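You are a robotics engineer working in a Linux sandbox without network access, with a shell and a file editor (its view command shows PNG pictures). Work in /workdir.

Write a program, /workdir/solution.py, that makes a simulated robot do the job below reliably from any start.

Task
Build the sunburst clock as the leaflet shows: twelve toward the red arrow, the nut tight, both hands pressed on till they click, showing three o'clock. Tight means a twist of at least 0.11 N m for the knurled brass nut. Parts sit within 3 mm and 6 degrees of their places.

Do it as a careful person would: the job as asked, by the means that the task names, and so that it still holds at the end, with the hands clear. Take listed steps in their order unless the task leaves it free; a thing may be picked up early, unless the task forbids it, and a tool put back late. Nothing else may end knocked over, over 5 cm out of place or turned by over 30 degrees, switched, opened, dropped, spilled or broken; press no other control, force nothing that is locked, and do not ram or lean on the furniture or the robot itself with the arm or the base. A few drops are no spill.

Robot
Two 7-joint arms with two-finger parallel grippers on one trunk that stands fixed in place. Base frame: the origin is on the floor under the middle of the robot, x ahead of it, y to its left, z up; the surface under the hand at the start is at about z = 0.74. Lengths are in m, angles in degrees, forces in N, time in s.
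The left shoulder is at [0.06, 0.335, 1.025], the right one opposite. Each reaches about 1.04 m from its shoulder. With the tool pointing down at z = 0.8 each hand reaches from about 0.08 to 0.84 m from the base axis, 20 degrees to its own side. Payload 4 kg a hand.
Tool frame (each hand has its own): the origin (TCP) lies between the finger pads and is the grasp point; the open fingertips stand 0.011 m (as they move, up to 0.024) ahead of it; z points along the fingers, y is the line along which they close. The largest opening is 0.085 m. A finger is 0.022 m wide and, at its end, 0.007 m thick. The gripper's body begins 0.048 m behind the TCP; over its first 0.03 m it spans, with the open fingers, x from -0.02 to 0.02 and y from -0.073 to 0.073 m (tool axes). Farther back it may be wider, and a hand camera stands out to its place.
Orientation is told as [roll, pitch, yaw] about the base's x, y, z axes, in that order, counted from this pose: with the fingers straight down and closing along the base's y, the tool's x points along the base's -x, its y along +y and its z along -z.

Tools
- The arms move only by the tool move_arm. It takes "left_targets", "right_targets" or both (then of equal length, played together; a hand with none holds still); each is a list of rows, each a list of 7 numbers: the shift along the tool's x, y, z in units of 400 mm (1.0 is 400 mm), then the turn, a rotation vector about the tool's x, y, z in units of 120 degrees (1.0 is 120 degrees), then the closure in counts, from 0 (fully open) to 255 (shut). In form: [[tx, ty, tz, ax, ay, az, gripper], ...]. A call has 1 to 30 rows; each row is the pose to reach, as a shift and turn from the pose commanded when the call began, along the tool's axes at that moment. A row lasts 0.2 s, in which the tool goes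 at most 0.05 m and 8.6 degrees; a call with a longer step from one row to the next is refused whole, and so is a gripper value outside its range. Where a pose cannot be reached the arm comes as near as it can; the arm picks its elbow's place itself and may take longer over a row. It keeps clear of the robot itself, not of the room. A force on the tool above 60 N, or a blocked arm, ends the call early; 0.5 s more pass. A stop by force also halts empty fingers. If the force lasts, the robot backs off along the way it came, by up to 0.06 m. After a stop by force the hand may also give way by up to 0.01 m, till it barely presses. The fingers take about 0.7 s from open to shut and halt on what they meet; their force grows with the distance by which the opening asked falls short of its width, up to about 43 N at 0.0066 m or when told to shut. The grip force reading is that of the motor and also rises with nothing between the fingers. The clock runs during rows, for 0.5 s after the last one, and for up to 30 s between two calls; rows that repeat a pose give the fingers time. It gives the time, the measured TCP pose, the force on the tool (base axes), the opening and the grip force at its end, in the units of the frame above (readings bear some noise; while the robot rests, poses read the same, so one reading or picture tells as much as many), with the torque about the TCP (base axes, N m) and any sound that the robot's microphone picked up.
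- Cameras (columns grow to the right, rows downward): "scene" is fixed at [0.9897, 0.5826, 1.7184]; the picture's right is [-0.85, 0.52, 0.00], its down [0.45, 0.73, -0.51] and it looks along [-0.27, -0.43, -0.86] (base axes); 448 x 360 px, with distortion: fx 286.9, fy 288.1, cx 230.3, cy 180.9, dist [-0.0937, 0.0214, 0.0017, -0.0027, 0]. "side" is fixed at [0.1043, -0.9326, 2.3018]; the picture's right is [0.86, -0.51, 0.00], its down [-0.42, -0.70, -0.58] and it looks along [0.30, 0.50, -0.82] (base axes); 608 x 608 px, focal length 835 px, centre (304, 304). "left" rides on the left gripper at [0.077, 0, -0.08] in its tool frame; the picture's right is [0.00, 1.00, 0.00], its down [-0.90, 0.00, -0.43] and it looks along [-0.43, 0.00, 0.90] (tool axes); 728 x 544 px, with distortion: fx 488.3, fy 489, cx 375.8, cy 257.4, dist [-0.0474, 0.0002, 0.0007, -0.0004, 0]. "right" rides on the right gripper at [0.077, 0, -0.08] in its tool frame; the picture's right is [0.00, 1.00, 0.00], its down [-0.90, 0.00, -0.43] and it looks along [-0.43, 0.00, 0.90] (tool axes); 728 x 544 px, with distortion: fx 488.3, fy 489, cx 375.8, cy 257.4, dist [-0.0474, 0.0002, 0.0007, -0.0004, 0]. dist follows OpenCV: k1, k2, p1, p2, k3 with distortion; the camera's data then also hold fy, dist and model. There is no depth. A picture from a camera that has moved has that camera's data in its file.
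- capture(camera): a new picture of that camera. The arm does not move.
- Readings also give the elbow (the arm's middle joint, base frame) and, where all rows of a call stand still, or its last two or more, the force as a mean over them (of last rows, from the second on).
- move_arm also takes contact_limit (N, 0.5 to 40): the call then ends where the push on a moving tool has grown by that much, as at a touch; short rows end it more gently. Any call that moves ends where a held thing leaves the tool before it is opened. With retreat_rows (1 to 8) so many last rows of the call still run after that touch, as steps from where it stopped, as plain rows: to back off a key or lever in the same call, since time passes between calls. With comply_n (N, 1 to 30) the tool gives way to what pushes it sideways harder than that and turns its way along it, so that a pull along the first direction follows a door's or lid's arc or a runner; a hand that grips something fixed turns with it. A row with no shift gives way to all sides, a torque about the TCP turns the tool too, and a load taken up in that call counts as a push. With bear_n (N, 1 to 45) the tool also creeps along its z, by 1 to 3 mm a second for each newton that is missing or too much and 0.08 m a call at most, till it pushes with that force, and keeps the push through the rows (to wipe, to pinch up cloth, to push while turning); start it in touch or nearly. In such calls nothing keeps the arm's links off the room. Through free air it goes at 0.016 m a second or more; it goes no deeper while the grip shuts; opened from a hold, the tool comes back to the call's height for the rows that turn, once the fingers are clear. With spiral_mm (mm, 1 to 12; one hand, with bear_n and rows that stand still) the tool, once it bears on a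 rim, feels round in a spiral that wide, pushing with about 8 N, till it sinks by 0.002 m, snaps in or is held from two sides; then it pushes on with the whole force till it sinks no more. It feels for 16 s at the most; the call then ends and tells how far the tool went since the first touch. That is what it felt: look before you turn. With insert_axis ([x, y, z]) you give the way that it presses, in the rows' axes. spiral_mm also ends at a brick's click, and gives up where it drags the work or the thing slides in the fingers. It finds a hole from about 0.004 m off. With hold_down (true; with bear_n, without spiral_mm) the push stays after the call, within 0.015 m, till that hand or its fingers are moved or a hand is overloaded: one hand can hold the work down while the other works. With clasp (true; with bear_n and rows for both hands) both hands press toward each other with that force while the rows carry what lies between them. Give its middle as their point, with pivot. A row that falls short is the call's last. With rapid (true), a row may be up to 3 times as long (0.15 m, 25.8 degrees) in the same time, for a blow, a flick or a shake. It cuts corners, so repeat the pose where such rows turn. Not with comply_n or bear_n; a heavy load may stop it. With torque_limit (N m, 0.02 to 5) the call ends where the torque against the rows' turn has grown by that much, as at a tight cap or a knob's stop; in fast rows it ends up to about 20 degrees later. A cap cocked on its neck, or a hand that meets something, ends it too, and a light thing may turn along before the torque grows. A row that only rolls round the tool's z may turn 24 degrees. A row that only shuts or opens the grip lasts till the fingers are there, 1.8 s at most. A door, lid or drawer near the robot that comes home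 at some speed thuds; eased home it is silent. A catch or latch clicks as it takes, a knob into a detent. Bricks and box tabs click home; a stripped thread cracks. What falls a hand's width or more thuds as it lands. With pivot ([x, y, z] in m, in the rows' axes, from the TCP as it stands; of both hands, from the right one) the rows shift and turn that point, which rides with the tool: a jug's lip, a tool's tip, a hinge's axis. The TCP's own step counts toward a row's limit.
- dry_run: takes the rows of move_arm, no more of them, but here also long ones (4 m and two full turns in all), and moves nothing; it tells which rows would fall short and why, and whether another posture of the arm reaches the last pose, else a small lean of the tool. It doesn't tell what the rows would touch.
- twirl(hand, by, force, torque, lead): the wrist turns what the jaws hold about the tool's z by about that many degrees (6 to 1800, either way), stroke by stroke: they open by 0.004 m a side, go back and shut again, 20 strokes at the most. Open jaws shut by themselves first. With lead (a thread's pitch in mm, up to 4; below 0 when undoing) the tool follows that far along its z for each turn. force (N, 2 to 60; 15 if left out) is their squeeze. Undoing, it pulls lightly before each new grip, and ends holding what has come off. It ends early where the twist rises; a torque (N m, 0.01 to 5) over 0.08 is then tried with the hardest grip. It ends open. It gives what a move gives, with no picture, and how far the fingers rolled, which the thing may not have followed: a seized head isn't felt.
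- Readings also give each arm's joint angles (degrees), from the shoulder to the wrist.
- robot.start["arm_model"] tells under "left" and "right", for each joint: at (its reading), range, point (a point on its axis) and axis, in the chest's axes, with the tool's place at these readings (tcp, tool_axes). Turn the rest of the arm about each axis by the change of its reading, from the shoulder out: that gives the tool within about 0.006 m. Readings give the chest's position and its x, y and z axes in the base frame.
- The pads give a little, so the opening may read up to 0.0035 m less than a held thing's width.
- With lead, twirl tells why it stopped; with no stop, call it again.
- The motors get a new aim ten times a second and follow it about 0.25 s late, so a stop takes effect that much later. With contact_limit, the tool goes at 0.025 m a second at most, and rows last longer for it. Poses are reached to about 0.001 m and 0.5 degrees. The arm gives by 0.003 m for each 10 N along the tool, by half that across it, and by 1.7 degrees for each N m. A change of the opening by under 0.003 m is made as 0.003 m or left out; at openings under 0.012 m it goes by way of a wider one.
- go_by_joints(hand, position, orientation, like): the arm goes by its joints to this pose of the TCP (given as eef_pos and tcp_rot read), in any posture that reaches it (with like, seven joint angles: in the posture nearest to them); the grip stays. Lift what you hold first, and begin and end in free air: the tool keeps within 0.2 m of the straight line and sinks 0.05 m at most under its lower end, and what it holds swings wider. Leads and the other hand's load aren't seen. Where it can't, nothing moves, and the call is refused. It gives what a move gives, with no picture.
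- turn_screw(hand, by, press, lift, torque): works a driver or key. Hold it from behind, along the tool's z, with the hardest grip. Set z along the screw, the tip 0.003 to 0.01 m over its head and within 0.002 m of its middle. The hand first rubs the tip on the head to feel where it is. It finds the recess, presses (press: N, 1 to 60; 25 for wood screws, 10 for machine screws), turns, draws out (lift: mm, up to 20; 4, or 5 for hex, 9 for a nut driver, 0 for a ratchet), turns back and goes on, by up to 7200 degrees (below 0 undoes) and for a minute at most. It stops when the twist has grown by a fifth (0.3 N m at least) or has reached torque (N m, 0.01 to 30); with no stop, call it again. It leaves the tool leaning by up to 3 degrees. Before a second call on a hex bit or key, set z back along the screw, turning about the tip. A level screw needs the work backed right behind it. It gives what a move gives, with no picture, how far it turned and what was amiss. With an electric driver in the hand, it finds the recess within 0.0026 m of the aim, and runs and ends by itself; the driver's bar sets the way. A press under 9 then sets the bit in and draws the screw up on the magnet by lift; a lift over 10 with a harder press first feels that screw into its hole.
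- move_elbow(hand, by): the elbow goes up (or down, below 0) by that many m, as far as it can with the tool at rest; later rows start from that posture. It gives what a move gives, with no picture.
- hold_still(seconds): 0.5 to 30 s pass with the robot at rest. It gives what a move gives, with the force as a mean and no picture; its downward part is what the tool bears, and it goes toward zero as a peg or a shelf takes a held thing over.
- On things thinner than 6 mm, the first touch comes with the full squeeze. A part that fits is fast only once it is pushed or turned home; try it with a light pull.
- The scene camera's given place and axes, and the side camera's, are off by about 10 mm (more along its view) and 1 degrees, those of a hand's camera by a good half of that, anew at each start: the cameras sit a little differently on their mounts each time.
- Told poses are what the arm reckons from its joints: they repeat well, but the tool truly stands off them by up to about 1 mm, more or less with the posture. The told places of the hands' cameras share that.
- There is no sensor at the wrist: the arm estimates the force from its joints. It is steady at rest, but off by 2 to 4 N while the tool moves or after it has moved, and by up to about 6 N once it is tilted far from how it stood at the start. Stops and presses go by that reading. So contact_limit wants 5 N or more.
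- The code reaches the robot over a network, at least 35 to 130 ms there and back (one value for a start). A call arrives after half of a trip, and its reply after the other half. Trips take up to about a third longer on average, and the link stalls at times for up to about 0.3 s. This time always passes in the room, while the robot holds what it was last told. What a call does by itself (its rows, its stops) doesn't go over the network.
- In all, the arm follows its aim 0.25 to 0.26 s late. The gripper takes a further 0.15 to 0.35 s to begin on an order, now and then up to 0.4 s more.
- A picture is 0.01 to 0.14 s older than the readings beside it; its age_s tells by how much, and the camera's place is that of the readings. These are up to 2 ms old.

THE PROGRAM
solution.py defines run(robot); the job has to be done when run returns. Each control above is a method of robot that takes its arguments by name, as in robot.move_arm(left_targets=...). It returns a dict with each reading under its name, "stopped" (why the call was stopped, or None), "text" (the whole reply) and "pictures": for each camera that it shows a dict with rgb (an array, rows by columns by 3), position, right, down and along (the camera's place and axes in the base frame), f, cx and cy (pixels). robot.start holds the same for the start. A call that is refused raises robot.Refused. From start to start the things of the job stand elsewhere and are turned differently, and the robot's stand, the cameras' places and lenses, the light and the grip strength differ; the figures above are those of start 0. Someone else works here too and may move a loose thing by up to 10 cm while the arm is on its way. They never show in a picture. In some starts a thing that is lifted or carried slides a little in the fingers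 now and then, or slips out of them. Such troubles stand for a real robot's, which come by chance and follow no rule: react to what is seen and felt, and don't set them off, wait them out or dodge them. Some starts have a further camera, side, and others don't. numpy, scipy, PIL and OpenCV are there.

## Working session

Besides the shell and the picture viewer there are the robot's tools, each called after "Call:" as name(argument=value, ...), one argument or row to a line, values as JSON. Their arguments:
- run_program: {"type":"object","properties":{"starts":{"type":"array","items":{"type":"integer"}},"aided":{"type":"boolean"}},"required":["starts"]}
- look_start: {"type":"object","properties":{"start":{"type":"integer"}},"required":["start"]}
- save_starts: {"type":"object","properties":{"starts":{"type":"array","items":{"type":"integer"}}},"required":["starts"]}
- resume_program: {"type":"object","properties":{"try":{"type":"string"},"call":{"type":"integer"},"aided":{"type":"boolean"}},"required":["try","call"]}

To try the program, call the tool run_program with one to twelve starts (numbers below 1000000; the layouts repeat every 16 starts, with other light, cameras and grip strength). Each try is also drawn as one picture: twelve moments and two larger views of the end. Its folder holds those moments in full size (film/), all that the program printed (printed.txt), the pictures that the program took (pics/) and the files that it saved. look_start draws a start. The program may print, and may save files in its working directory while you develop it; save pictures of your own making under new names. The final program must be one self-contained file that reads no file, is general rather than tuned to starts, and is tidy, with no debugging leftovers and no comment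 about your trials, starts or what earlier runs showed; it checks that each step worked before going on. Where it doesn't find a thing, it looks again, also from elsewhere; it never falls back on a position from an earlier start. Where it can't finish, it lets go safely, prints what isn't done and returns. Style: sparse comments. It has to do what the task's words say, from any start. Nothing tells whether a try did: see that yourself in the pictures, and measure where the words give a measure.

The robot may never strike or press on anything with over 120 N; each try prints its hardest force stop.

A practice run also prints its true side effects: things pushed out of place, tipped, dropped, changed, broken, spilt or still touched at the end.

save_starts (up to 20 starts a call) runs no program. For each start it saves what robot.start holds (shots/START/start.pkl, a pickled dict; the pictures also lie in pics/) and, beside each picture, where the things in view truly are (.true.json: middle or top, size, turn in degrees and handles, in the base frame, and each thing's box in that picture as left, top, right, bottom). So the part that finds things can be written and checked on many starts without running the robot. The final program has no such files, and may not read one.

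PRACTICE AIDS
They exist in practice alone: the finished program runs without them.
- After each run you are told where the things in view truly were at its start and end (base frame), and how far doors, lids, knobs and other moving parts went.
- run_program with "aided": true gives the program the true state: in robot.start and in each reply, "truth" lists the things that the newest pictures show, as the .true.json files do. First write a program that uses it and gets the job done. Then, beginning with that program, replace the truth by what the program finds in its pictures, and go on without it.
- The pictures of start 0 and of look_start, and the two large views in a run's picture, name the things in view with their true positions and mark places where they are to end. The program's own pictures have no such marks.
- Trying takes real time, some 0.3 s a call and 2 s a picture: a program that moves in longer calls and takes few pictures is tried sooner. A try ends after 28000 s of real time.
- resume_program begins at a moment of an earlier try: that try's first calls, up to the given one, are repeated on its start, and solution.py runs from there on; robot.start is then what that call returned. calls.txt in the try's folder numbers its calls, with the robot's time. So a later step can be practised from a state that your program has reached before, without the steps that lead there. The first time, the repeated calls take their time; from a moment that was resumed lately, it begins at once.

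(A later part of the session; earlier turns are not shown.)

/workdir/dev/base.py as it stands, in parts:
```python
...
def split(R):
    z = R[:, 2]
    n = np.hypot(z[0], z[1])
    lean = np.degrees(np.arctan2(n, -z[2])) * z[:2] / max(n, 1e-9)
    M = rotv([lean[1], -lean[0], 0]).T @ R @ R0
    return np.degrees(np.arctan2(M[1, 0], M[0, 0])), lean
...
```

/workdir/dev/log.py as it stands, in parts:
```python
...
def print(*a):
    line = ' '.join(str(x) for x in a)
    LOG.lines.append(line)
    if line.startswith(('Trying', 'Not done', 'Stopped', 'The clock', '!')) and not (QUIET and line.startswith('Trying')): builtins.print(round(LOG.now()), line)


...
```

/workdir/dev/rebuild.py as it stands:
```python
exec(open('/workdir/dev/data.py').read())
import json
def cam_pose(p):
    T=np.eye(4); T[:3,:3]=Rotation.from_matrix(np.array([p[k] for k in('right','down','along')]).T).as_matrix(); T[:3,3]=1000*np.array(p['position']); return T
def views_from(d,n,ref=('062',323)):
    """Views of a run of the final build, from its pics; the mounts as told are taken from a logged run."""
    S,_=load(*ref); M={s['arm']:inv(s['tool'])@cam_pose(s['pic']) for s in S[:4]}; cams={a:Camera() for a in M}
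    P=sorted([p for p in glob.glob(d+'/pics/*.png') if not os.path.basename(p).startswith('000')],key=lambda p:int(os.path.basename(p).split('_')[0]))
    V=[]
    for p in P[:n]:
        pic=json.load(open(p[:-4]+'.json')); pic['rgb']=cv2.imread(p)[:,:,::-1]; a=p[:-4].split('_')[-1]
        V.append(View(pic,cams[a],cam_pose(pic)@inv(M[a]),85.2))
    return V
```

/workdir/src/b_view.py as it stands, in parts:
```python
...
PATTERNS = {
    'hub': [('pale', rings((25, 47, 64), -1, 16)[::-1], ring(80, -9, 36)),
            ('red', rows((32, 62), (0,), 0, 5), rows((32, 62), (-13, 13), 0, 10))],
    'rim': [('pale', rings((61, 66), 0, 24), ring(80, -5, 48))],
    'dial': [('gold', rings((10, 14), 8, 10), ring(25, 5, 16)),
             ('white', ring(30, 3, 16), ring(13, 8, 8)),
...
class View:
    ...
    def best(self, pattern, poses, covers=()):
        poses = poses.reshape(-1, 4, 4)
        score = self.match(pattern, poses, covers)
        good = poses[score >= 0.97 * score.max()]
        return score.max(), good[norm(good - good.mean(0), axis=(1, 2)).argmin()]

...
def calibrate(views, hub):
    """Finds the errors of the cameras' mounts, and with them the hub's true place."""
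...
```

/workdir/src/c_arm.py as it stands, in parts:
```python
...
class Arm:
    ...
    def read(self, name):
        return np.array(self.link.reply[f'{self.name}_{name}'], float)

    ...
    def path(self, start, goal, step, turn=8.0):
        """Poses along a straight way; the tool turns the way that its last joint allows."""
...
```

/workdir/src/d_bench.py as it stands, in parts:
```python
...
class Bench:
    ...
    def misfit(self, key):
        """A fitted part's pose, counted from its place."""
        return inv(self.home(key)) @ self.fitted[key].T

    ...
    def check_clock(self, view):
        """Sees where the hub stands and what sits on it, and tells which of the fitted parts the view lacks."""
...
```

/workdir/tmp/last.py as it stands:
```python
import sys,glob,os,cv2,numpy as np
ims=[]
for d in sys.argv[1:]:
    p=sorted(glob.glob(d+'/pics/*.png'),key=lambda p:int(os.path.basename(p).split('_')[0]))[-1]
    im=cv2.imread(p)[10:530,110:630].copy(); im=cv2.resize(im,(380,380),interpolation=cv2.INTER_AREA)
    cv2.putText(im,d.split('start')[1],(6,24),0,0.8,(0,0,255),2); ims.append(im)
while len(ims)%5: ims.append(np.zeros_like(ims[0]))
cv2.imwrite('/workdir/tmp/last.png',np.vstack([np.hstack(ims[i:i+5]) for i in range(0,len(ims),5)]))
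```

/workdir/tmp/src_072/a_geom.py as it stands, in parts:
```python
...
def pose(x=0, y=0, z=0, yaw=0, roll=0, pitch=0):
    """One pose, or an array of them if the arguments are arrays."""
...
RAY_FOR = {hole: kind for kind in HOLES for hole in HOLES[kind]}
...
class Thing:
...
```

View /workdir/tmp/last.png

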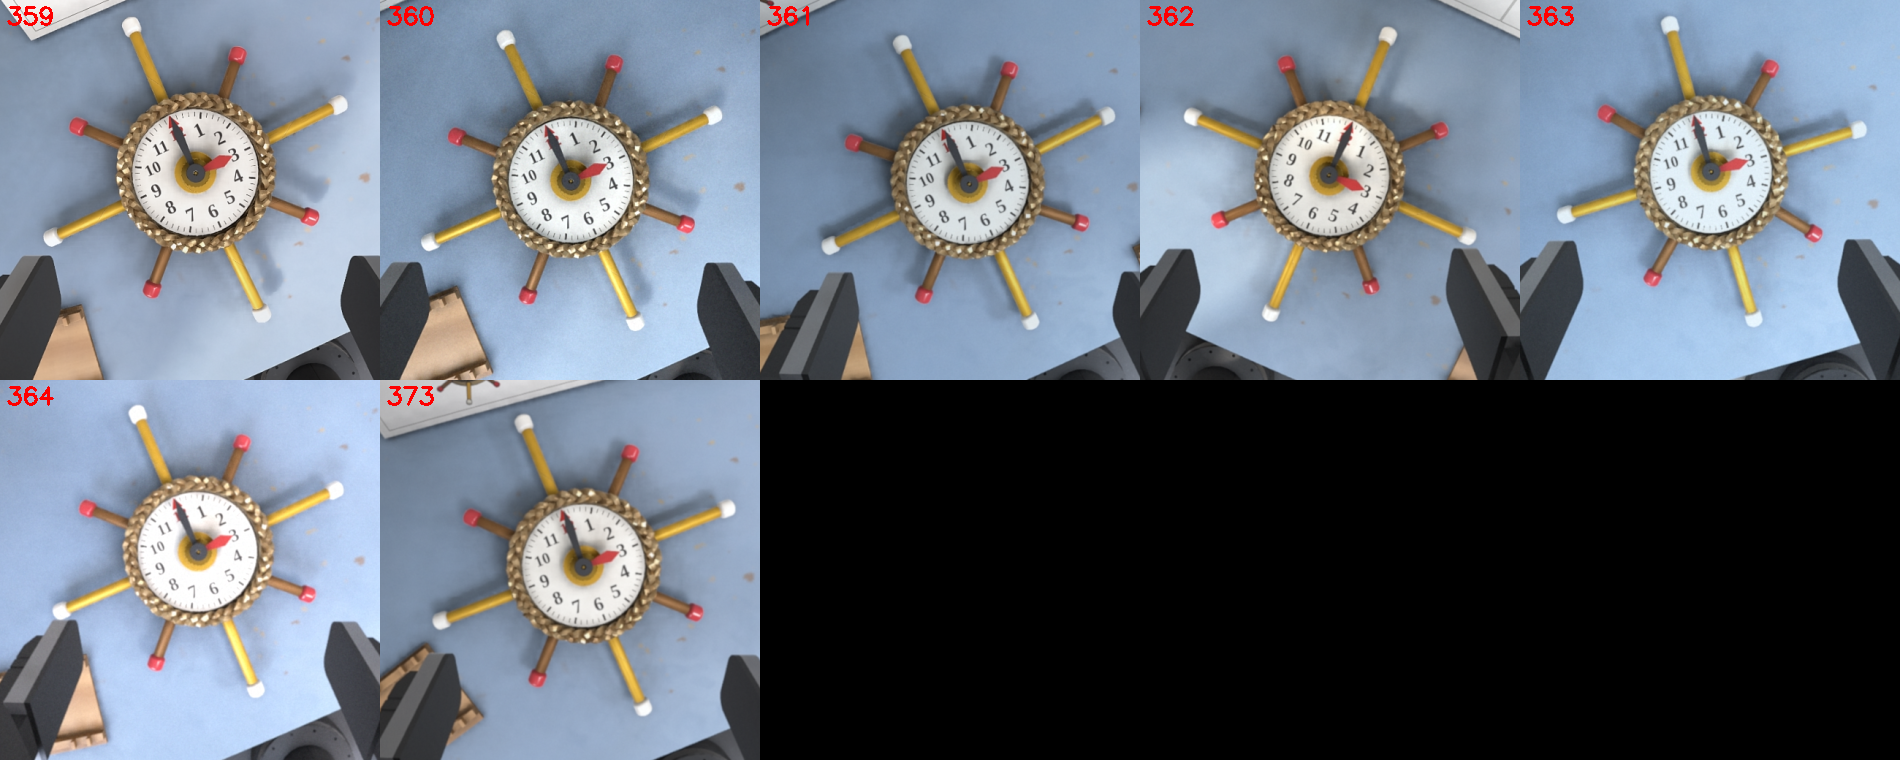

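View /workdir/tmp/pics.png

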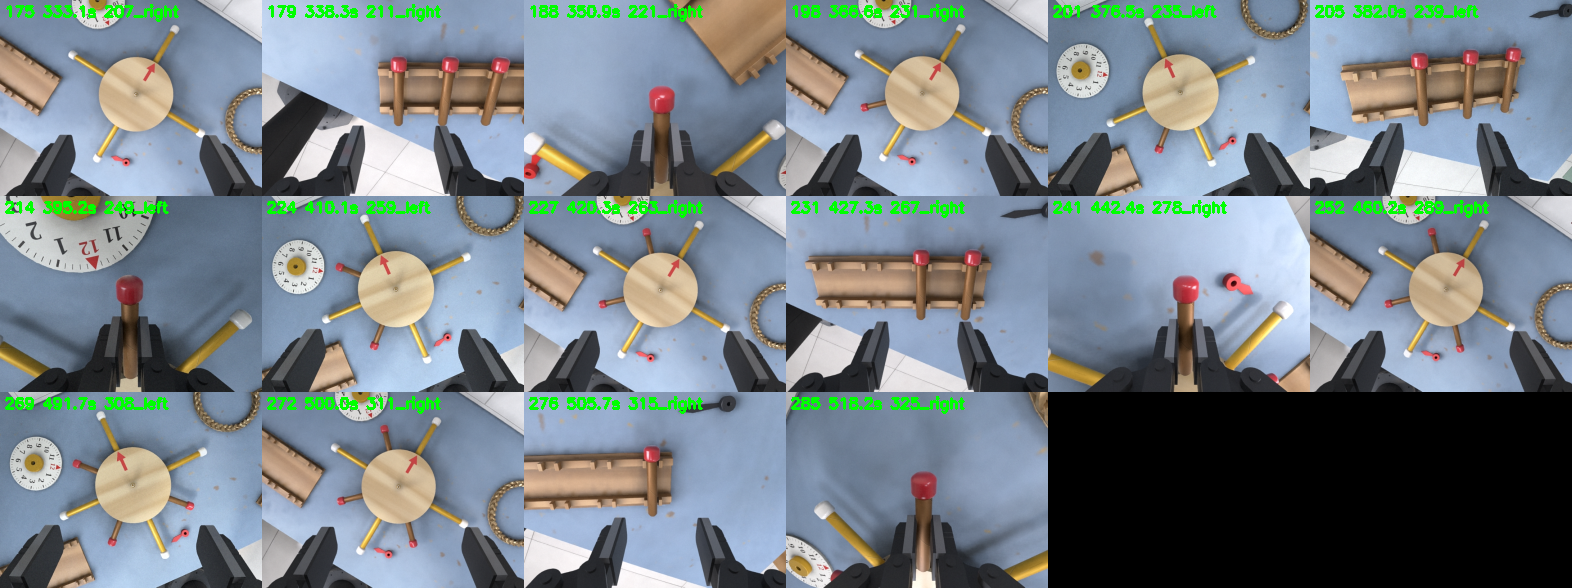

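```bash
cd /workdir; awk '$2>518 && $2<600' runs/078_start360/calls.txt | tr '\n' ';' | sed 's/ s move_arm//g; s/ s capture/C/g'; echo
cat > tmp/t_out.py <<'E'
exec(open('/workdir/dev/rebuild.py').read())
d=sys.argv[1]; hubxy=[float(v) for v in sys.argv[2:4]]; t0=float(sys.argv[4])
caps=[l.split() for l in open(d+'/calls.txt') if 'capture' in l]
V=views_from(d,999)
H=calibrate(V[4:16],pose(*hubxy,778))
for c,v in zip(caps,V):
    if float(c[1])<t0: continue
    sight=inv(v.T)@H
    if abs(sight[2,3]-330)>12 or norm(sight[:2,3])>25: continue
    b=Bench(); b.hub=Thing('hub',H); b.used=set(RAY_FOR)
    try:
        if v.best(PATTERNS['dial'][:1],H[None])[0]>0.5: b.fitted['dial']=Thing('dial',H)
        b.check_clock(v); print(c[0],c[1],*['%s:%.1f'%(k,b.misfit(k)[0,3]) for k in RAY_FOR if k in b.fitted])
    except Trouble as t: print(c[0],t)
E
timeout 100 python3 tmp/t_out.py runs/078_start360 695 50 485
```

```text
284 518.1;285 518.2C;286 519.6;287 521.0;288 522.7;289 524.5;290 525.7;291 526.7;292 527.8;293 531.0;294 532.8;295 533.0C;296 536.2;297 537.6;298 539.4;299 540.8;300 542.2;301 543.2;302 544.6;303 546.1;304 547.3;305 548.3;306 549.4;307 552.6;308 554.2;309 554.4C;310 558.3;311 562.0;312 562.1C;313 564.5;314 565.9;315 567.3;316 567.4C;317 568.6;318 570.0;319 571.2;320 573.1;321 574.8;322 578.8;323 580.2;324 580.4C;325 581.7;326 582.7;327 583.8;328 586.6;329 587.8;330 588.8;331 589.9;332 593.7;333 595.5;334 595.7C;
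269 491.7 0:-2.2 90:-3.3 180:-2.7 -90:-1.8 45:-1.2 135:-0.5 -135:-1.3
272 500.0 0:-2.3 90:-3.6 180:-2.8 -90:-1.9 45:-1.4 135:-0.7 -135:-1.6
295 533.0 0:-2.5 90:-3.8 180:-3.0 -90:-2.0 45:-1.5 135:-0.7 -135:-1.5 -45:2.8
309 554.4 0:-2.5 90:-3.7 180:-3.0 -90:-2.0 45:-1.5 135:-0.8 -135:-1.5 -45:0.1
312 562.1 0:-2.3 90:-3.3 180:-2.7 -90:-1.9 45:-1.3 135:-0.6 -135:-1.3 -45:0.1
334 595.7 0:-2.6 90:-2.9 180:-2.4 -90:-2.5 45:-1.1 135:0.0 -135:-1.5 -45:-0.5
337 604.4 0:-2.9 90:-3.6 180:-2.4 -90:-2.0 45:-1.8 135:-0.3 -135:-1.2 -45:-0.3
359 636.9 0:-3.1 90:-3.6 180:-2.2 -90:-2.0 45:-1.9 135:-0.3 -135:-1.0 -45:-0.4
362 645.3 0:-2.6 90:-3.3 180:-2.4 -90:-1.9 45:-1.4 135:-0.2 -135:-1.1 -45:-0.1
384 676.2 0:-2.3 90:-3.3 180:-2.9 -90:-2.0 45:-1.2 135:-0.5 -135:-1.6 -45:0.1
416 811.2 0:-2.2 90:-3.0 180:-2.6 -90:-1.9 45:-0.9 135:-0.4 -135:-1.4 -45:0.2
442 849.2 0:-2.0 90:-3.1 180:-2.9 -90:-1.9 45:-0.7 135:-0.9 -135:-1.6 -45:0.6
456 869.2 0:-2.2 90:-3.3 180:-2.9 -90:-2.1 45:-0.9 135:-0.8 -135:-1.6 -45:0.3
460 878.1 0:-2.4 90:-3.4 180:-2.9 -90:-2.1 45:-1.1 135:-0.9 -135:-1.6 -45:0.2
483 912.7 0:-3.5 90:-4.1 180:-1.6 -90:-1.1 45:-2.4 135:-0.4 -135:0.0 -45:0.2
486 921.1 0:-3.6 90:-3.2 180:-1.3 -90:-1.8 45:-1.8 135:0.1 -135:-0.4 -45:-0.5
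499 940.3 0:-2.3 90:-3.3 180:-2.8 -90:-1.8 45:-0.9 135:-0.8 -135:-1.4 -45:0.5
```

Call:
run_program(
  starts=[365,366,367,368,369,370,371],
)

```text
start 365: the program ran to its end; ended at 768 s after 430 calls; force stops 0; side effects: none; picture: runs/079_start365/film.png
truly, at the start (base frame, m): long gold ray middle [0.621, 0.37, 0.758], turned -87.0 degrees; long gold ray middle [0.624, 0.318, 0.758], turned -87.0 degrees; long gold ray middle [0.627, 0.266, 0.758], turned -87.0 degrees; long gold ray middle [0.63, 0.214, 0.758], turned -87.0 degrees; short brown ray middle [0.579, -0.062, 0.758], turned -80.0 degrees; short brown ray middle [0.588, -0.114, 0.758], turned -80.0 degrees; short brown ray middle [0.597, -0.165, 0.758], turned -80.0 degrees; short brown ray middle [0.606, -0.216, 0.758], turned -80.0 degrees; clock dial middle [0.789, 0.214, 0.747], turned 122.0 degrees; plaited bezel middle [0.788, -0.199, 0.746], turned -150.0 degrees; knurled brass nut middle [0.575, 0.469, 0.744], turned 101.0 degrees; short red hand middle [0.673, -0.463, 0.744], turned 35.0 degrees; long black hand middle [0.8, -0.359, 0.744], turned -26.0 degrees; ray rest middle [0.623, 0.291, 0.749], turned -87.0 degrees; clock hub middle [0.695, 0.05, 0.778], turned -90.0 degrees; ray rest middle [0.59, -0.14, 0.749], turned -80.0 degrees
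truly, at the end (base frame, m): long gold ray middle [0.697, -0.05, 0.766], turned -177.0 degrees; long gold ray middle [0.694, 0.148, 0.764], turned 1.0 degrees; long gold ray middle [0.597, 0.05, 0.765], turned 88.0 degrees; long gold ray middle [0.794, 0.05, 0.766], turned -88.0 degrees; short brown ray middle [0.754, 0.108, 0.766], turned -43.0 degrees; short brown ray middle [0.637, 0.107, 0.767], turned 46.0 degrees; short brown ray middle [0.755, -0.009, 0.765], turned -134.0 degrees; short brown ray middle [0.637, -0.009, 0.765], turned 134.0 degrees; clock dial middle [0.696, 0.049, 0.784], turned -90.0 degrees; plaited bezel middle [0.696, 0.05, 0.784], turned 170.0 degrees; knurled brass nut middle [0.696, 0.049, 0.795], turned 162.0 degrees; short red hand middle [0.696, 0.036, 0.805], turned -89.0 degrees; long black hand middle [0.717, 0.049, 0.813], turned -90.0 degrees; ray rest middle [0.622, 0.291, 0.749], turned -87.0 degrees
The clock is built.

start 366: the program ran to its end; ended at 821 s after 455 calls; force stops 0; side effects: none; picture: runs/079_start366/film.png
truly, at the start (base frame, m): long gold ray middle [0.565, 0.329, 0.758], turned -88.0 degrees; long gold ray middle [0.567, 0.277, 0.758], turned -88.0 degrees; long gold ray middle [0.568, 0.225, 0.758], turned -88.0 degrees; long gold ray middle [0.57, 0.173, 0.758], turned -88.0 degrees; short brown ray middle [0.586, -0.261, 0.758], turned -94.0 degrees; short brown ray middle [0.582, -0.313, 0.758], turned -94.0 degrees; short brown ray middle [0.579, -0.365, 0.758], turned -94.0 degrees; short brown ray middle [0.576, -0.417, 0.758], turned -94.0 degrees; clock dial middle [0.787, 0.145, 0.747], turned -120.0 degrees; plaited bezel middle [0.771, -0.273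, 0.746], turned 16.0 degrees; knurled brass nut middle [0.642, 0.106, 0.744], turned 166.0 degrees; short red hand middle [0.753, -0.513, 0.744], turned -177.0 degrees; long black hand middle [0.505, -0.338, 0.744], turned -176.0 degrees; ray rest middle [0.578, -0.339, 0.749], turned -94.0 degrees; ray rest middle [0.565, 0.251, 0.749], turned -88.0 degrees; clock hub middle [0.695, -0.05, 0.778], turned -90.0 degrees
truly, at the end (base frame, m): long gold ray middle [0.696, 0.05, 0.764], turned -1.0 degrees; long gold ray middle [0.697, -0.148, 0.766], turned -178.0 degrees; long gold ray middle [0.597, -0.051, 0.765], turned 93.0 degrees; long gold ray middle [0.795, -0.05, 0.766], turned -91.0 degrees; short brown ray middle [0.755, 0.009, 0.766], turned -46.0 degrees; short brown ray middle [0.637, -0.108, 0.765], turned 134.0 degrees; short brown ray middle [0.755, -0.108, 0.765], turned -132.0 degrees; short brown ray middle [0.637, 0.009, 0.767], turned 47.0 degrees; clock dial middle [0.696, -0.049, 0.784], turned -90.0 degrees; plaited bezel middle [0.696, -0.05, 0.784], turned 30.0 degrees; knurled brass nut middle [0.696, -0.049, 0.795], turned 166.0 degrees; short red hand middle [0.696, -0.063, 0.805], turned -89.0 degrees; long black hand middle [0.717, -0.049, 0.813], turned -90.0 degrees; ray rest middle [0.578, -0.339, 0.749], turned -94.0 degrees; ray rest middle [0.564, 0.25, 0.749], turned -89.0 degrees
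The clock is built.

start 367: the program ran to its end; ended at 844 s after 467 calls; force stops 0; side effects: none; picture: runs/079_start367/film.png
truly, at the start (base frame, m): long gold ray middle [0.556, 0.405, 0.758], turned -80.0 degrees; long gold ray middle [0.565, 0.353, 0.758], turned -80.0 degrees; long gold ray middle [0.574, 0.302, 0.758], turned -80.0 degrees; long gold ray middle [0.583, 0.251, 0.758], turned -80.0 degrees; short brown ray middle [0.534, -0.173, 0.758], turned -91.0 degrees; short brown ray middle [0.533, -0.225, 0.758], turned -91.0 degrees; short brown ray middle [0.533, -0.277, 0.758], turned -91.0 degrees; short brown ray middle [0.532, -0.329, 0.758], turned -91.0 degrees; clock dial middle [0.762, 0.244, 0.747], turned 10.0 degrees; plaited bezel middle [0.783, -0.178, 0.746], turned 60.0 degrees; knurled brass nut middle [0.591, -0.024, 0.744], turned 91.0 degrees; short red hand middle [0.567, -0.099, 0.744], turned 122.0 degrees; long black hand middle [0.636, -0.35, 0.744], turned -10.0 degrees; ray rest middle [0.53, -0.251, 0.749], turned -91.0 degrees; ray rest middle [0.567, 0.327, 0.749], turned -80.0 degrees; clock hub middle [0.695, 0.0, 0.778], turned -90.0 degrees
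truly, at the end (base frame, m): long gold ray middle [0.694, 0.098, 0.764], turned -1.0 degrees; long gold ray middle [0.695, -0.099, 0.766], turned 178.0 degrees; long gold ray middle [0.596, -0.003, 0.765], turned 92.0 degrees; long gold ray middle [0.794, 0.001, 0.766], turned -89.0 degrees; short brown ray middle [0.753, 0.059, 0.766], turned -42.0 degrees; short brown ray middle [0.636, 0.057, 0.767], turned 47.0 degrees; short brown ray middle [0.755, -0.059, 0.765], turned -137.0 degrees; short brown ray middle [0.637, -0.06, 0.765], turned 135.0 degrees; clock dial middle [0.695, -0.001, 0.784], turned -90.0 degrees; plaited bezel middle [0.695, 0.0, 0.784], turned 45.0 degrees; knurled brass nut middle [0.695, 0.0, 0.795], turned 109.0 degrees; short red hand middle [0.695, -0.014, 0.805], turned -89.0 degrees; long black hand middle [0.717, 0.0, 0.813], turned -89.0 degrees; ray rest middle [0.566, 0.327, 0.749], turned -80.0 degrees; ray rest middle [0.53, -0.249, 0.749], turned -90.0 degrees
The clock is built.

start 368: the program ran to its end; ended at 867 s after 454 calls; force stops 0; side effects: none; picture: runs/079_start368/film.png
truly, at the start (base frame, m): long gold ray middle [0.709, 0.273, 0.758], turned -84.0 degrees; long gold ray middle [0.715, 0.222, 0.758], turned -84.0 degrees; long gold ray middle [0.72, 0.17, 0.758], turned -84.0 degrees; long gold ray middle [0.725, 0.118, 0.758], turned -84.0 degrees; short brown ray middle [0.598, -0.279, 0.758], turned -74.0 degrees; short brown ray middle [0.612, -0.329, 0.758], turned -74.0 degrees; short brown ray middle [0.626, -0.379, 0.758], turned -74.0 degrees; short brown ray middle [0.64, -0.429, 0.758], turned -74.0 degrees; clock dial middle [0.871, 0.425, 0.747], turned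 -131.0 degrees; plaited bezel middle [0.796, -0.217, 0.746], turned -55.0 degrees; knurled brass nut middle [0.507, 0.168, 0.744], turned 114.0 degrees; short red hand middle [0.518, -0.319, 0.744], turned -92.0 degrees; long black hand middle [0.575, -0.032, 0.744], turned 21.0 degrees; ray rest middle [0.617, -0.355, 0.749], turned -74.0 degrees; clock hub middle [0.695, 0.0, 0.778], turned -90.0 degrees; ray rest middle [0.715, 0.196, 0.749], turned -84.0 degrees
truly, at the end (base frame, m): long gold ray middle [0.696, 0.1, 0.764], turned -2.0 degrees; long gold ray middle [0.695, -0.098, 0.766], turned 178.0 degrees; long gold ray middle [0.597, 0.0, 0.765], turned 91.0 degrees; long gold ray middle [0.795, -0.001, 0.766], turned -91.0 degrees; short brown ray middle [0.755, 0.059, 0.766], turned -46.0 degrees; short brown ray middle [0.636, -0.058, 0.765], turned 133.0 degrees; short brown ray middle [0.754, -0.059, 0.765], turned -137.0 degrees; short brown ray middle [0.638, 0.06, 0.767], turned 43.0 degrees; clock dial middle [0.696, 0.0, 0.784], turned -90.0 degrees; plaited bezel middle [0.696, -0.001, 0.784], turned -28.0 degrees; knurled brass nut middle [0.696, 0.0, 0.795], turned 142.0 degrees; short red hand middle [0.696, -0.013, 0.805], turned -91.0 degrees; long black hand middle [0.717, 0.0, 0.813], turned -90.0 degrees; ray rest middle [0.616, -0.356, 0.749], turned -74.0 degrees
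The clock is built.

start 369: the program ran to its end; ended at 840 s after 461 calls; force stops 0; side effects: none; picture: runs/079_start369/film.png
truly, at the start (base frame, m): long gold ray middle [0.621, 0.472, 0.758], turned -104.0 degrees; long gold ray middle [0.608, 0.421, 0.758], turned -104.0 degrees; long gold ray middle [0.596, 0.371, 0.758], turned -104.0 degrees; long gold ray middle [0.584, 0.32, 0.758], turned -104.0 degrees; short brown ray middle [0.578, -0.143, 0.758], turned -96.0 degrees; short brown ray middle [0.573, -0.194, 0.758], turned -96.0 degrees; short brown ray middle [0.568, -0.246, 0.758], turned -96.0 degrees; short brown ray middle [0.563, -0.298, 0.758], turned -96.0 degrees; clock dial middle [0.763, 0.253, 0.747], turned 110.0 degrees; plaited bezel middle [0.785, -0.202, 0.746], turned 49.0 degrees; knurled brass nut middle [0.581, 0.164, 0.744], turned 158.0 degrees; short red hand middle [0.663, -0.404, 0.744], turned -152.0 degrees; long black hand middle [0.531, -0.415, 0.744], turned -106.0 degrees; clock hub middle [0.695, 0.05, 0.778], turned -90.0 degrees; ray rest middle [0.568, -0.22, 0.749], turned -96.0 degrees; ray rest middle [0.6, 0.396, 0.749], turned -104.0 degrees
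truly, at the end (base frame, m): long gold ray middle [0.597, 0.048, 0.765], turned 92.0 degrees; long gold ray middle [0.695, 0.148, 0.764], turned 2.0 degrees; long gold ray middle [0.697, -0.05, 0.766], turned -178.0 degrees; long gold ray middle [0.795, 0.048, 0.766], turned -90.0 degrees; short brown ray middle [0.755, -0.01, 0.765], turned -135.0 degrees; short brown ray middle [0.637, 0.107, 0.767], turned 47.0 degrees; short brown ray middle [0.754, 0.108, 0.766], turned -42.0 degrees; short brown ray middle [0.636, -0.011, 0.765], turned 139.0 degrees; clock dial middle [0.696, 0.048, 0.784], turned -89.0 degrees; plaited bezel middle [0.696, 0.047, 0.784], turned 61.0 degrees; knurled brass nut middle [0.696, 0.049, 0.795], turned 154.0 degrees; short red hand middle [0.696, 0.036, 0.805], turned -88.0 degrees; long black hand middle [0.717, 0.049, 0.813], turned -90.0 degrees; ray rest middle [0.599, 0.398, 0.749], turned -104.0 degrees; ray rest middle [0.567, -0.219, 0.749], turned -95.0 degrees
The clock is built.

start 370: the program ran to its end; ended at 1026 s after 602 calls; force stops 0; side effects: none; picture: runs/079_start370/film.png
truly, at the start (base frame, m): long gold ray middle [0.565, 0.404, 0.758], turned -57.0 degrees; long gold ray middle [0.594, 0.36, 0.758], turned -57.0 degrees; long gold ray middle [0.622, 0.316, 0.758], turned -57.0 degrees; long gold ray middle [0.65, 0.273, 0.758], turned -57.0 degrees; short brown ray middle [0.566, -0.215, 0.758], turned -95.0 degrees; short brown ray middle [0.561, -0.266, 0.758], turned -95.0 degrees; short brown ray middle [0.557, -0.318, 0.758], turned -95.0 degrees; short brown ray middle [0.552, -0.37, 0.758], turned -95.0 degrees; clock dial middle [0.822, 0.374, 0.747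], turned -77.0 degrees; plaited bezel middle [0.716, -0.146, 0.746], turned 20.0 degrees; knurled brass nut middle [0.639, 0.492, 0.744], turned -169.0 degrees; short red hand middle [0.878, -0.012, 0.744], turned -45.0 degrees; long black hand middle [0.76, -0.282, 0.744], turned 106.0 degrees; ray rest middle [0.556, -0.292, 0.749], turned -95.0 degrees; clock hub middle [0.695, 0.05, 0.778], turned -90.0 degrees; ray rest middle [0.606, 0.337, 0.749], turned -57.0 degrees
truly, at the end (base frame, m): long gold ray middle [0.697, -0.048, 0.766], turned -178.0 degrees; long gold ray middle [0.597, 0.05, 0.765], turned 90.0 degrees; long gold ray middle [0.696, 0.149, 0.764], turned -1.0 degrees; long gold ray middle [0.795, 0.051, 0.766], turned -89.0 degrees; short brown ray middle [0.755, 0.109, 0.766], turned -46.0 degrees; short brown ray middle [0.638, 0.11, 0.767], turned 43.0 degrees; short brown ray middle [0.754, -0.008, 0.765], turned -138.0 degrees; short brown ray middle [0.637, -0.007, 0.765], turned 134.0 degrees; clock dial middle [0.696, 0.051, 0.784], turned -90.0 degrees; plaited bezel middle [0.697, 0.052, 0.784], turned 48.0 degrees; knurled brass nut middle [0.696, 0.05, 0.795], turned -171.0 degrees; short red hand middle [0.696, 0.037, 0.805], turned -90.0 degrees; long black hand middle [0.717, 0.051, 0.813], turned -89.0 degrees; ray rest middle [0.604, 0.337, 0.749], turned -57.0 degrees; ray rest middle [0.555, -0.292, 0.749], turned -95.0 degrees
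Trying again: the grip missed (long black hand)
The clock is built.

start 371: the program ran to its end; ended at 793 s after 446 calls; force stops 0; side effects: none; picture: runs/079_start371/film.png
truly, at the start (base frame, m): long gold ray middle [0.559, 0.358, 0.758], turned -92.0 degrees; long gold ray middle [0.557, 0.306, 0.758], turned -92.0 degrees; long gold ray middle [0.555, 0.254, 0.758], turned -92.0 degrees; long gold ray middle [0.554, 0.202, 0.758], turned -92.0 degrees; short brown ray middle [0.545, -0.177, 0.758], turned -83.0 degrees; short brown ray middle [0.551, -0.229, 0.758], turned -83.0 degrees; short brown ray middle [0.558, -0.28, 0.758], turned -83.0 degrees; short brown ray middle [0.565, -0.332, 0.758], turned -83.0 degrees; clock dial middle [0.785, 0.206, 0.747], turned -74.0 degrees; plaited bezel middle [0.707, -0.281, 0.746], turned -178.0 degrees; knurled brass nut middle [0.669, 0.306, 0.744], turned -82.0 degrees; short red hand middle [0.867, -0.346, 0.744], turned -64.0 degrees; long black hand middle [0.719, -0.155, 0.744], turned -36.0 degrees; ray rest middle [0.552, -0.255, 0.749], turned -83.0 degrees; ray rest middle [0.554, 0.28, 0.749], turned -92.0 degrees; clock hub middle [0.695, 0.0, 0.778], turned -90.0 degrees
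truly, at the end (base frame, m): long gold ray middle [0.695, -0.098, 0.766], turned 178.0 degrees; long gold ray middle [0.697, 0.099, 0.764], turned -3.0 degrees; long gold ray middle [0.597, 0.0, 0.765], turned 91.0 degrees; long gold ray middle [0.795, -0.001, 0.766], turned -91.0 degrees; short brown ray middle [0.637, 0.059, 0.767], turned 46.0 degrees; short brown ray middle [0.755, 0.059, 0.766], turned -46.0 degrees; short brown ray middle [0.754, -0.059, 0.765], turned -137.0 degrees; short brown ray middle [0.637, -0.058, 0.765], turned 133.0 degrees; clock dial middle [0.696, 0.0, 0.784], turned -91.0 degrees; plaited bezel middle [0.697, 0.0, 0.784], turned 170.0 degrees; knurled brass nut middle [0.696, 0.0, 0.795], turned -159.0 degrees; short red hand middle [0.696, -0.013, 0.805], turned -90.0 degrees; long black hand middle [0.717, 0.001, 0.813], turned -89.0 degrees; ray rest middle [0.553, 0.28, 0.749], turned -92.0 degrees; ray rest middle [0.551, -0.255, 0.749], turned -83.0 degrees
The clock is built.
```

```bash
cd /workdir; cmp solution.py tmp/final_078.py && cmp solution.py runs/079_start371/solution.py && echo same; python3 tmp/last.py runs/079_*; awk '$2>640' runs/079_start370/calls.txt | grep capture | tr '\n' ';' | sed 's/ s capture/C/g'; echo; awk '$2>640 && $2<860' runs/079_start370/calls.txt | tr '\n' ';' | sed 's/ s move_arm//g; s/ s capture/C/g' | cut -c1-1900
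```

```text
same
364 657.5C;368 668.1C;372 673.2C;380 683.1C;393 714.7C;396 723.6C;410 742.3C;413 750.8C;417 757.3C;428 772.7C;431 780.1C;433 782.7C;437 790.3C;439 792.9C;441 799.0C;445 805.5C;455 819.3C;464 830.6C;479 854.0C;491 870.4C;503 886.6C;515 903.0C;527 918.8C;539 936.2C;551 953.0C;563 970.5C;575 986.0C;587 1002.4C;600 1020.7C;
352 640.8;353 641.7;354 642.8;355 643.6;356 644.9;357 647.0;358 648.1;359 649.1;360 650.2;361 651.0;362 655.7;363 657.5;364 657.5C;365 661.8;366 663.3 s move_elbow;367 668.1;368 668.1C;369 670.5;370 671.8;371 673.1;372 673.2C;373 674.5;374 675.4;375 677.0;376 677.9;377 679.2;378 680.5;379 683.0;380 683.1C;381 684.1;382 685.1;383 686.0;384 687.6;385 705.4;386 706.2;387 707.7;388 708.7;389 709.4;390 710.3;391 712.9;392 714.6;393 714.7C;394 719.3;395 723.6;396 723.6C;397 725.6;398 727.4;399 728.1;400 729.6;401 730.6;402 733.1;403 734.7;404 735.8;405 737.1;406 738.1;407 738.9;408 740.9;409 742.2;410 742.3C;411 746.0;412 750.7;413 750.8C;414 754.6;415 755.9;416 757.3;417 757.3C;418 758.8;419 759.8;420 761.1;421 762.2;422 763.6;423 764.7;424 765.8;425 767.0;426 771.0;427 772.7;428 772.7C;429 777.3;430 780.0;431 780.1C;432 782.7;433 782.7C;434 785.9;435 786.7 s move_elbow;436 790.2;437 790.3C;438 792.9;439 792.9C;440 798.9;441 799.0C;442 803.0;443 804.3;444 805.5;445 805.5C;446 806.8;447 807.8;448 809.1;449 810.2;450 811.3;451 812.2;452 812.9;453 817.5;454 819.2;455 819.3C;456 820.5;457 821.4;458 822.4;459 823.5;460 824.7;461 825.6;462 828.8;463 830.5;464 830.6C;465 835.5;466 836.3 s move_elbow;467 837.2 s move_elbow;468 841.1;469 842.7;470 843.6;471 844.9;472 845.9;473 847.2;474 848.1;475 849.3;476 850.2;477 852.5;478 854.0;479 854.0C;480 857.0;481 858.6;482 859.5;
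```

View /workdir/tmp/last.png

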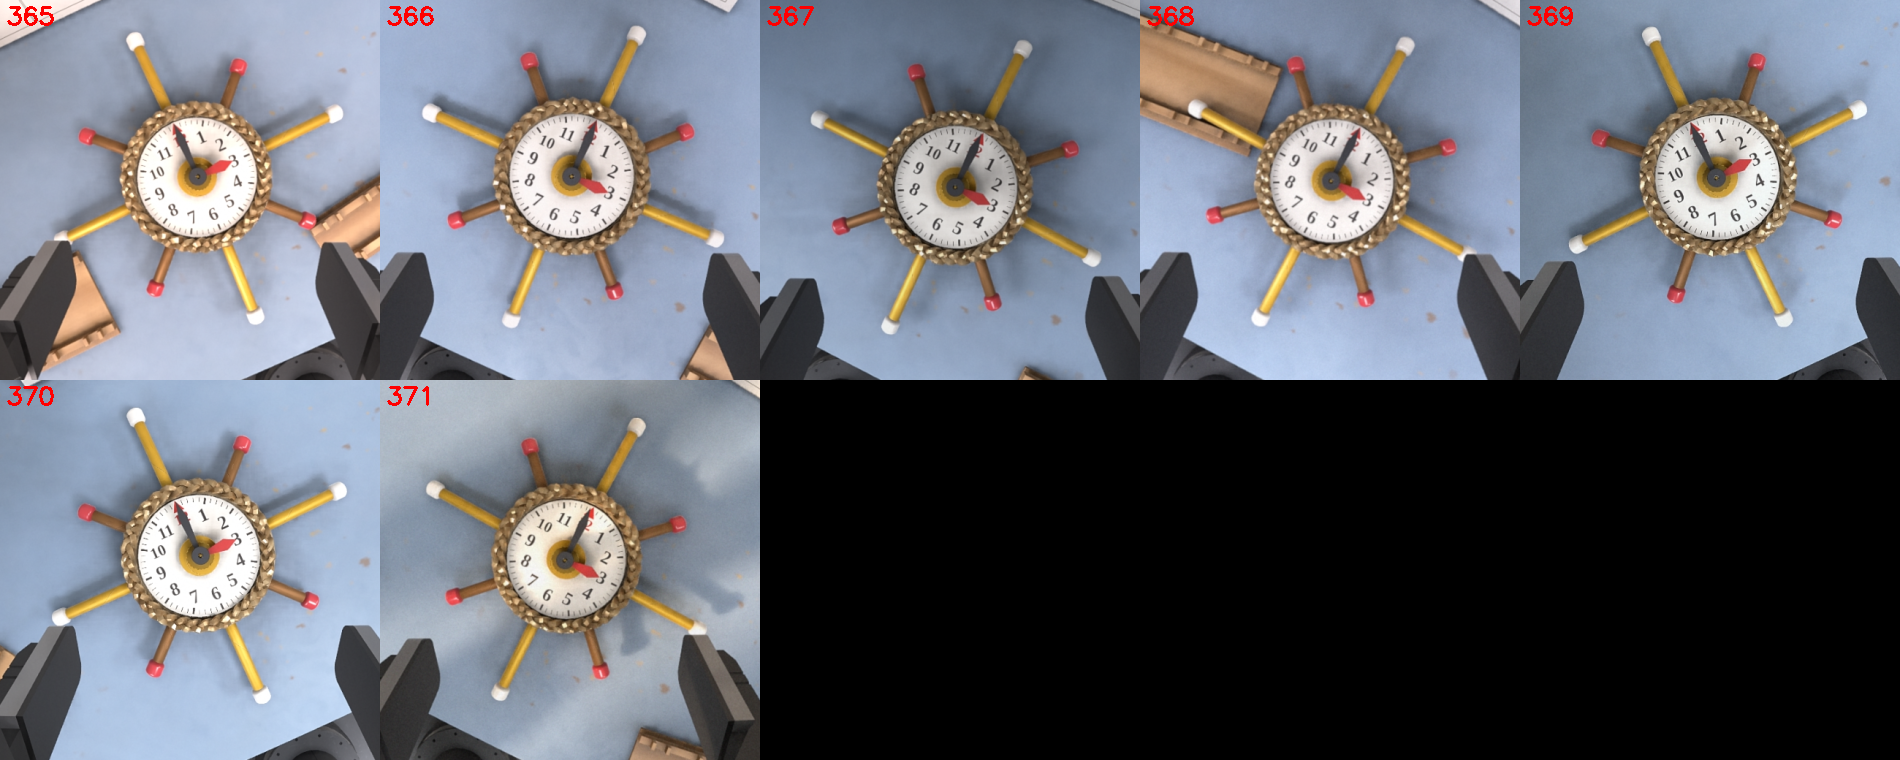

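```bash
cd /workdir; python3 - <<'E'
import glob,os,cv2,numpy as np
d='runs/079_start370'
caps=[l.split() for l in open(d+'/calls.txt') if 'capture' in l]
P=sorted([p for p in glob.glob(d+'/pics/*.png') if not os.path.basename(p).startswith('000')],key=lambda p:int(os.path.basename(p).split('_')[0]))
ims=[]
for c,p in zip(caps,P):
    if float(c[1])>825:
        im=cv2.resize(cv2.imread(p)[150:370,265:485],None,fx=1.3,fy=1.3); cv2.putText(im,c[1]+' '+p[-8:-4],(4,16),0,0.5,(0,160,0),2); ims.append(im)
while len(ims)%6: ims.append(ims[0]*0)
cv2.imwrite('tmp/pics.png',np.vstack([np.hstack(ims[k:k+6]) for k in range(0,len(ims),6)]))
E
```

```text
(no output)
```

View /workdir/tmp/pics.png

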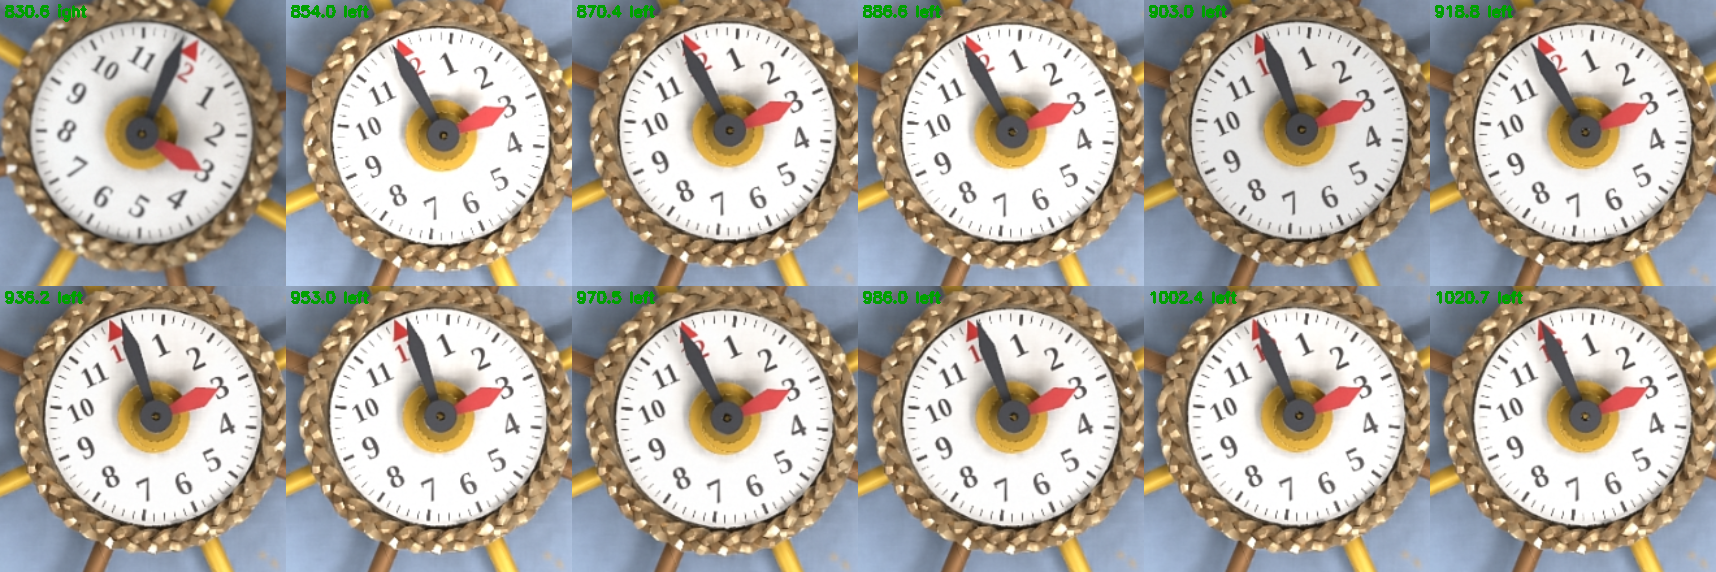

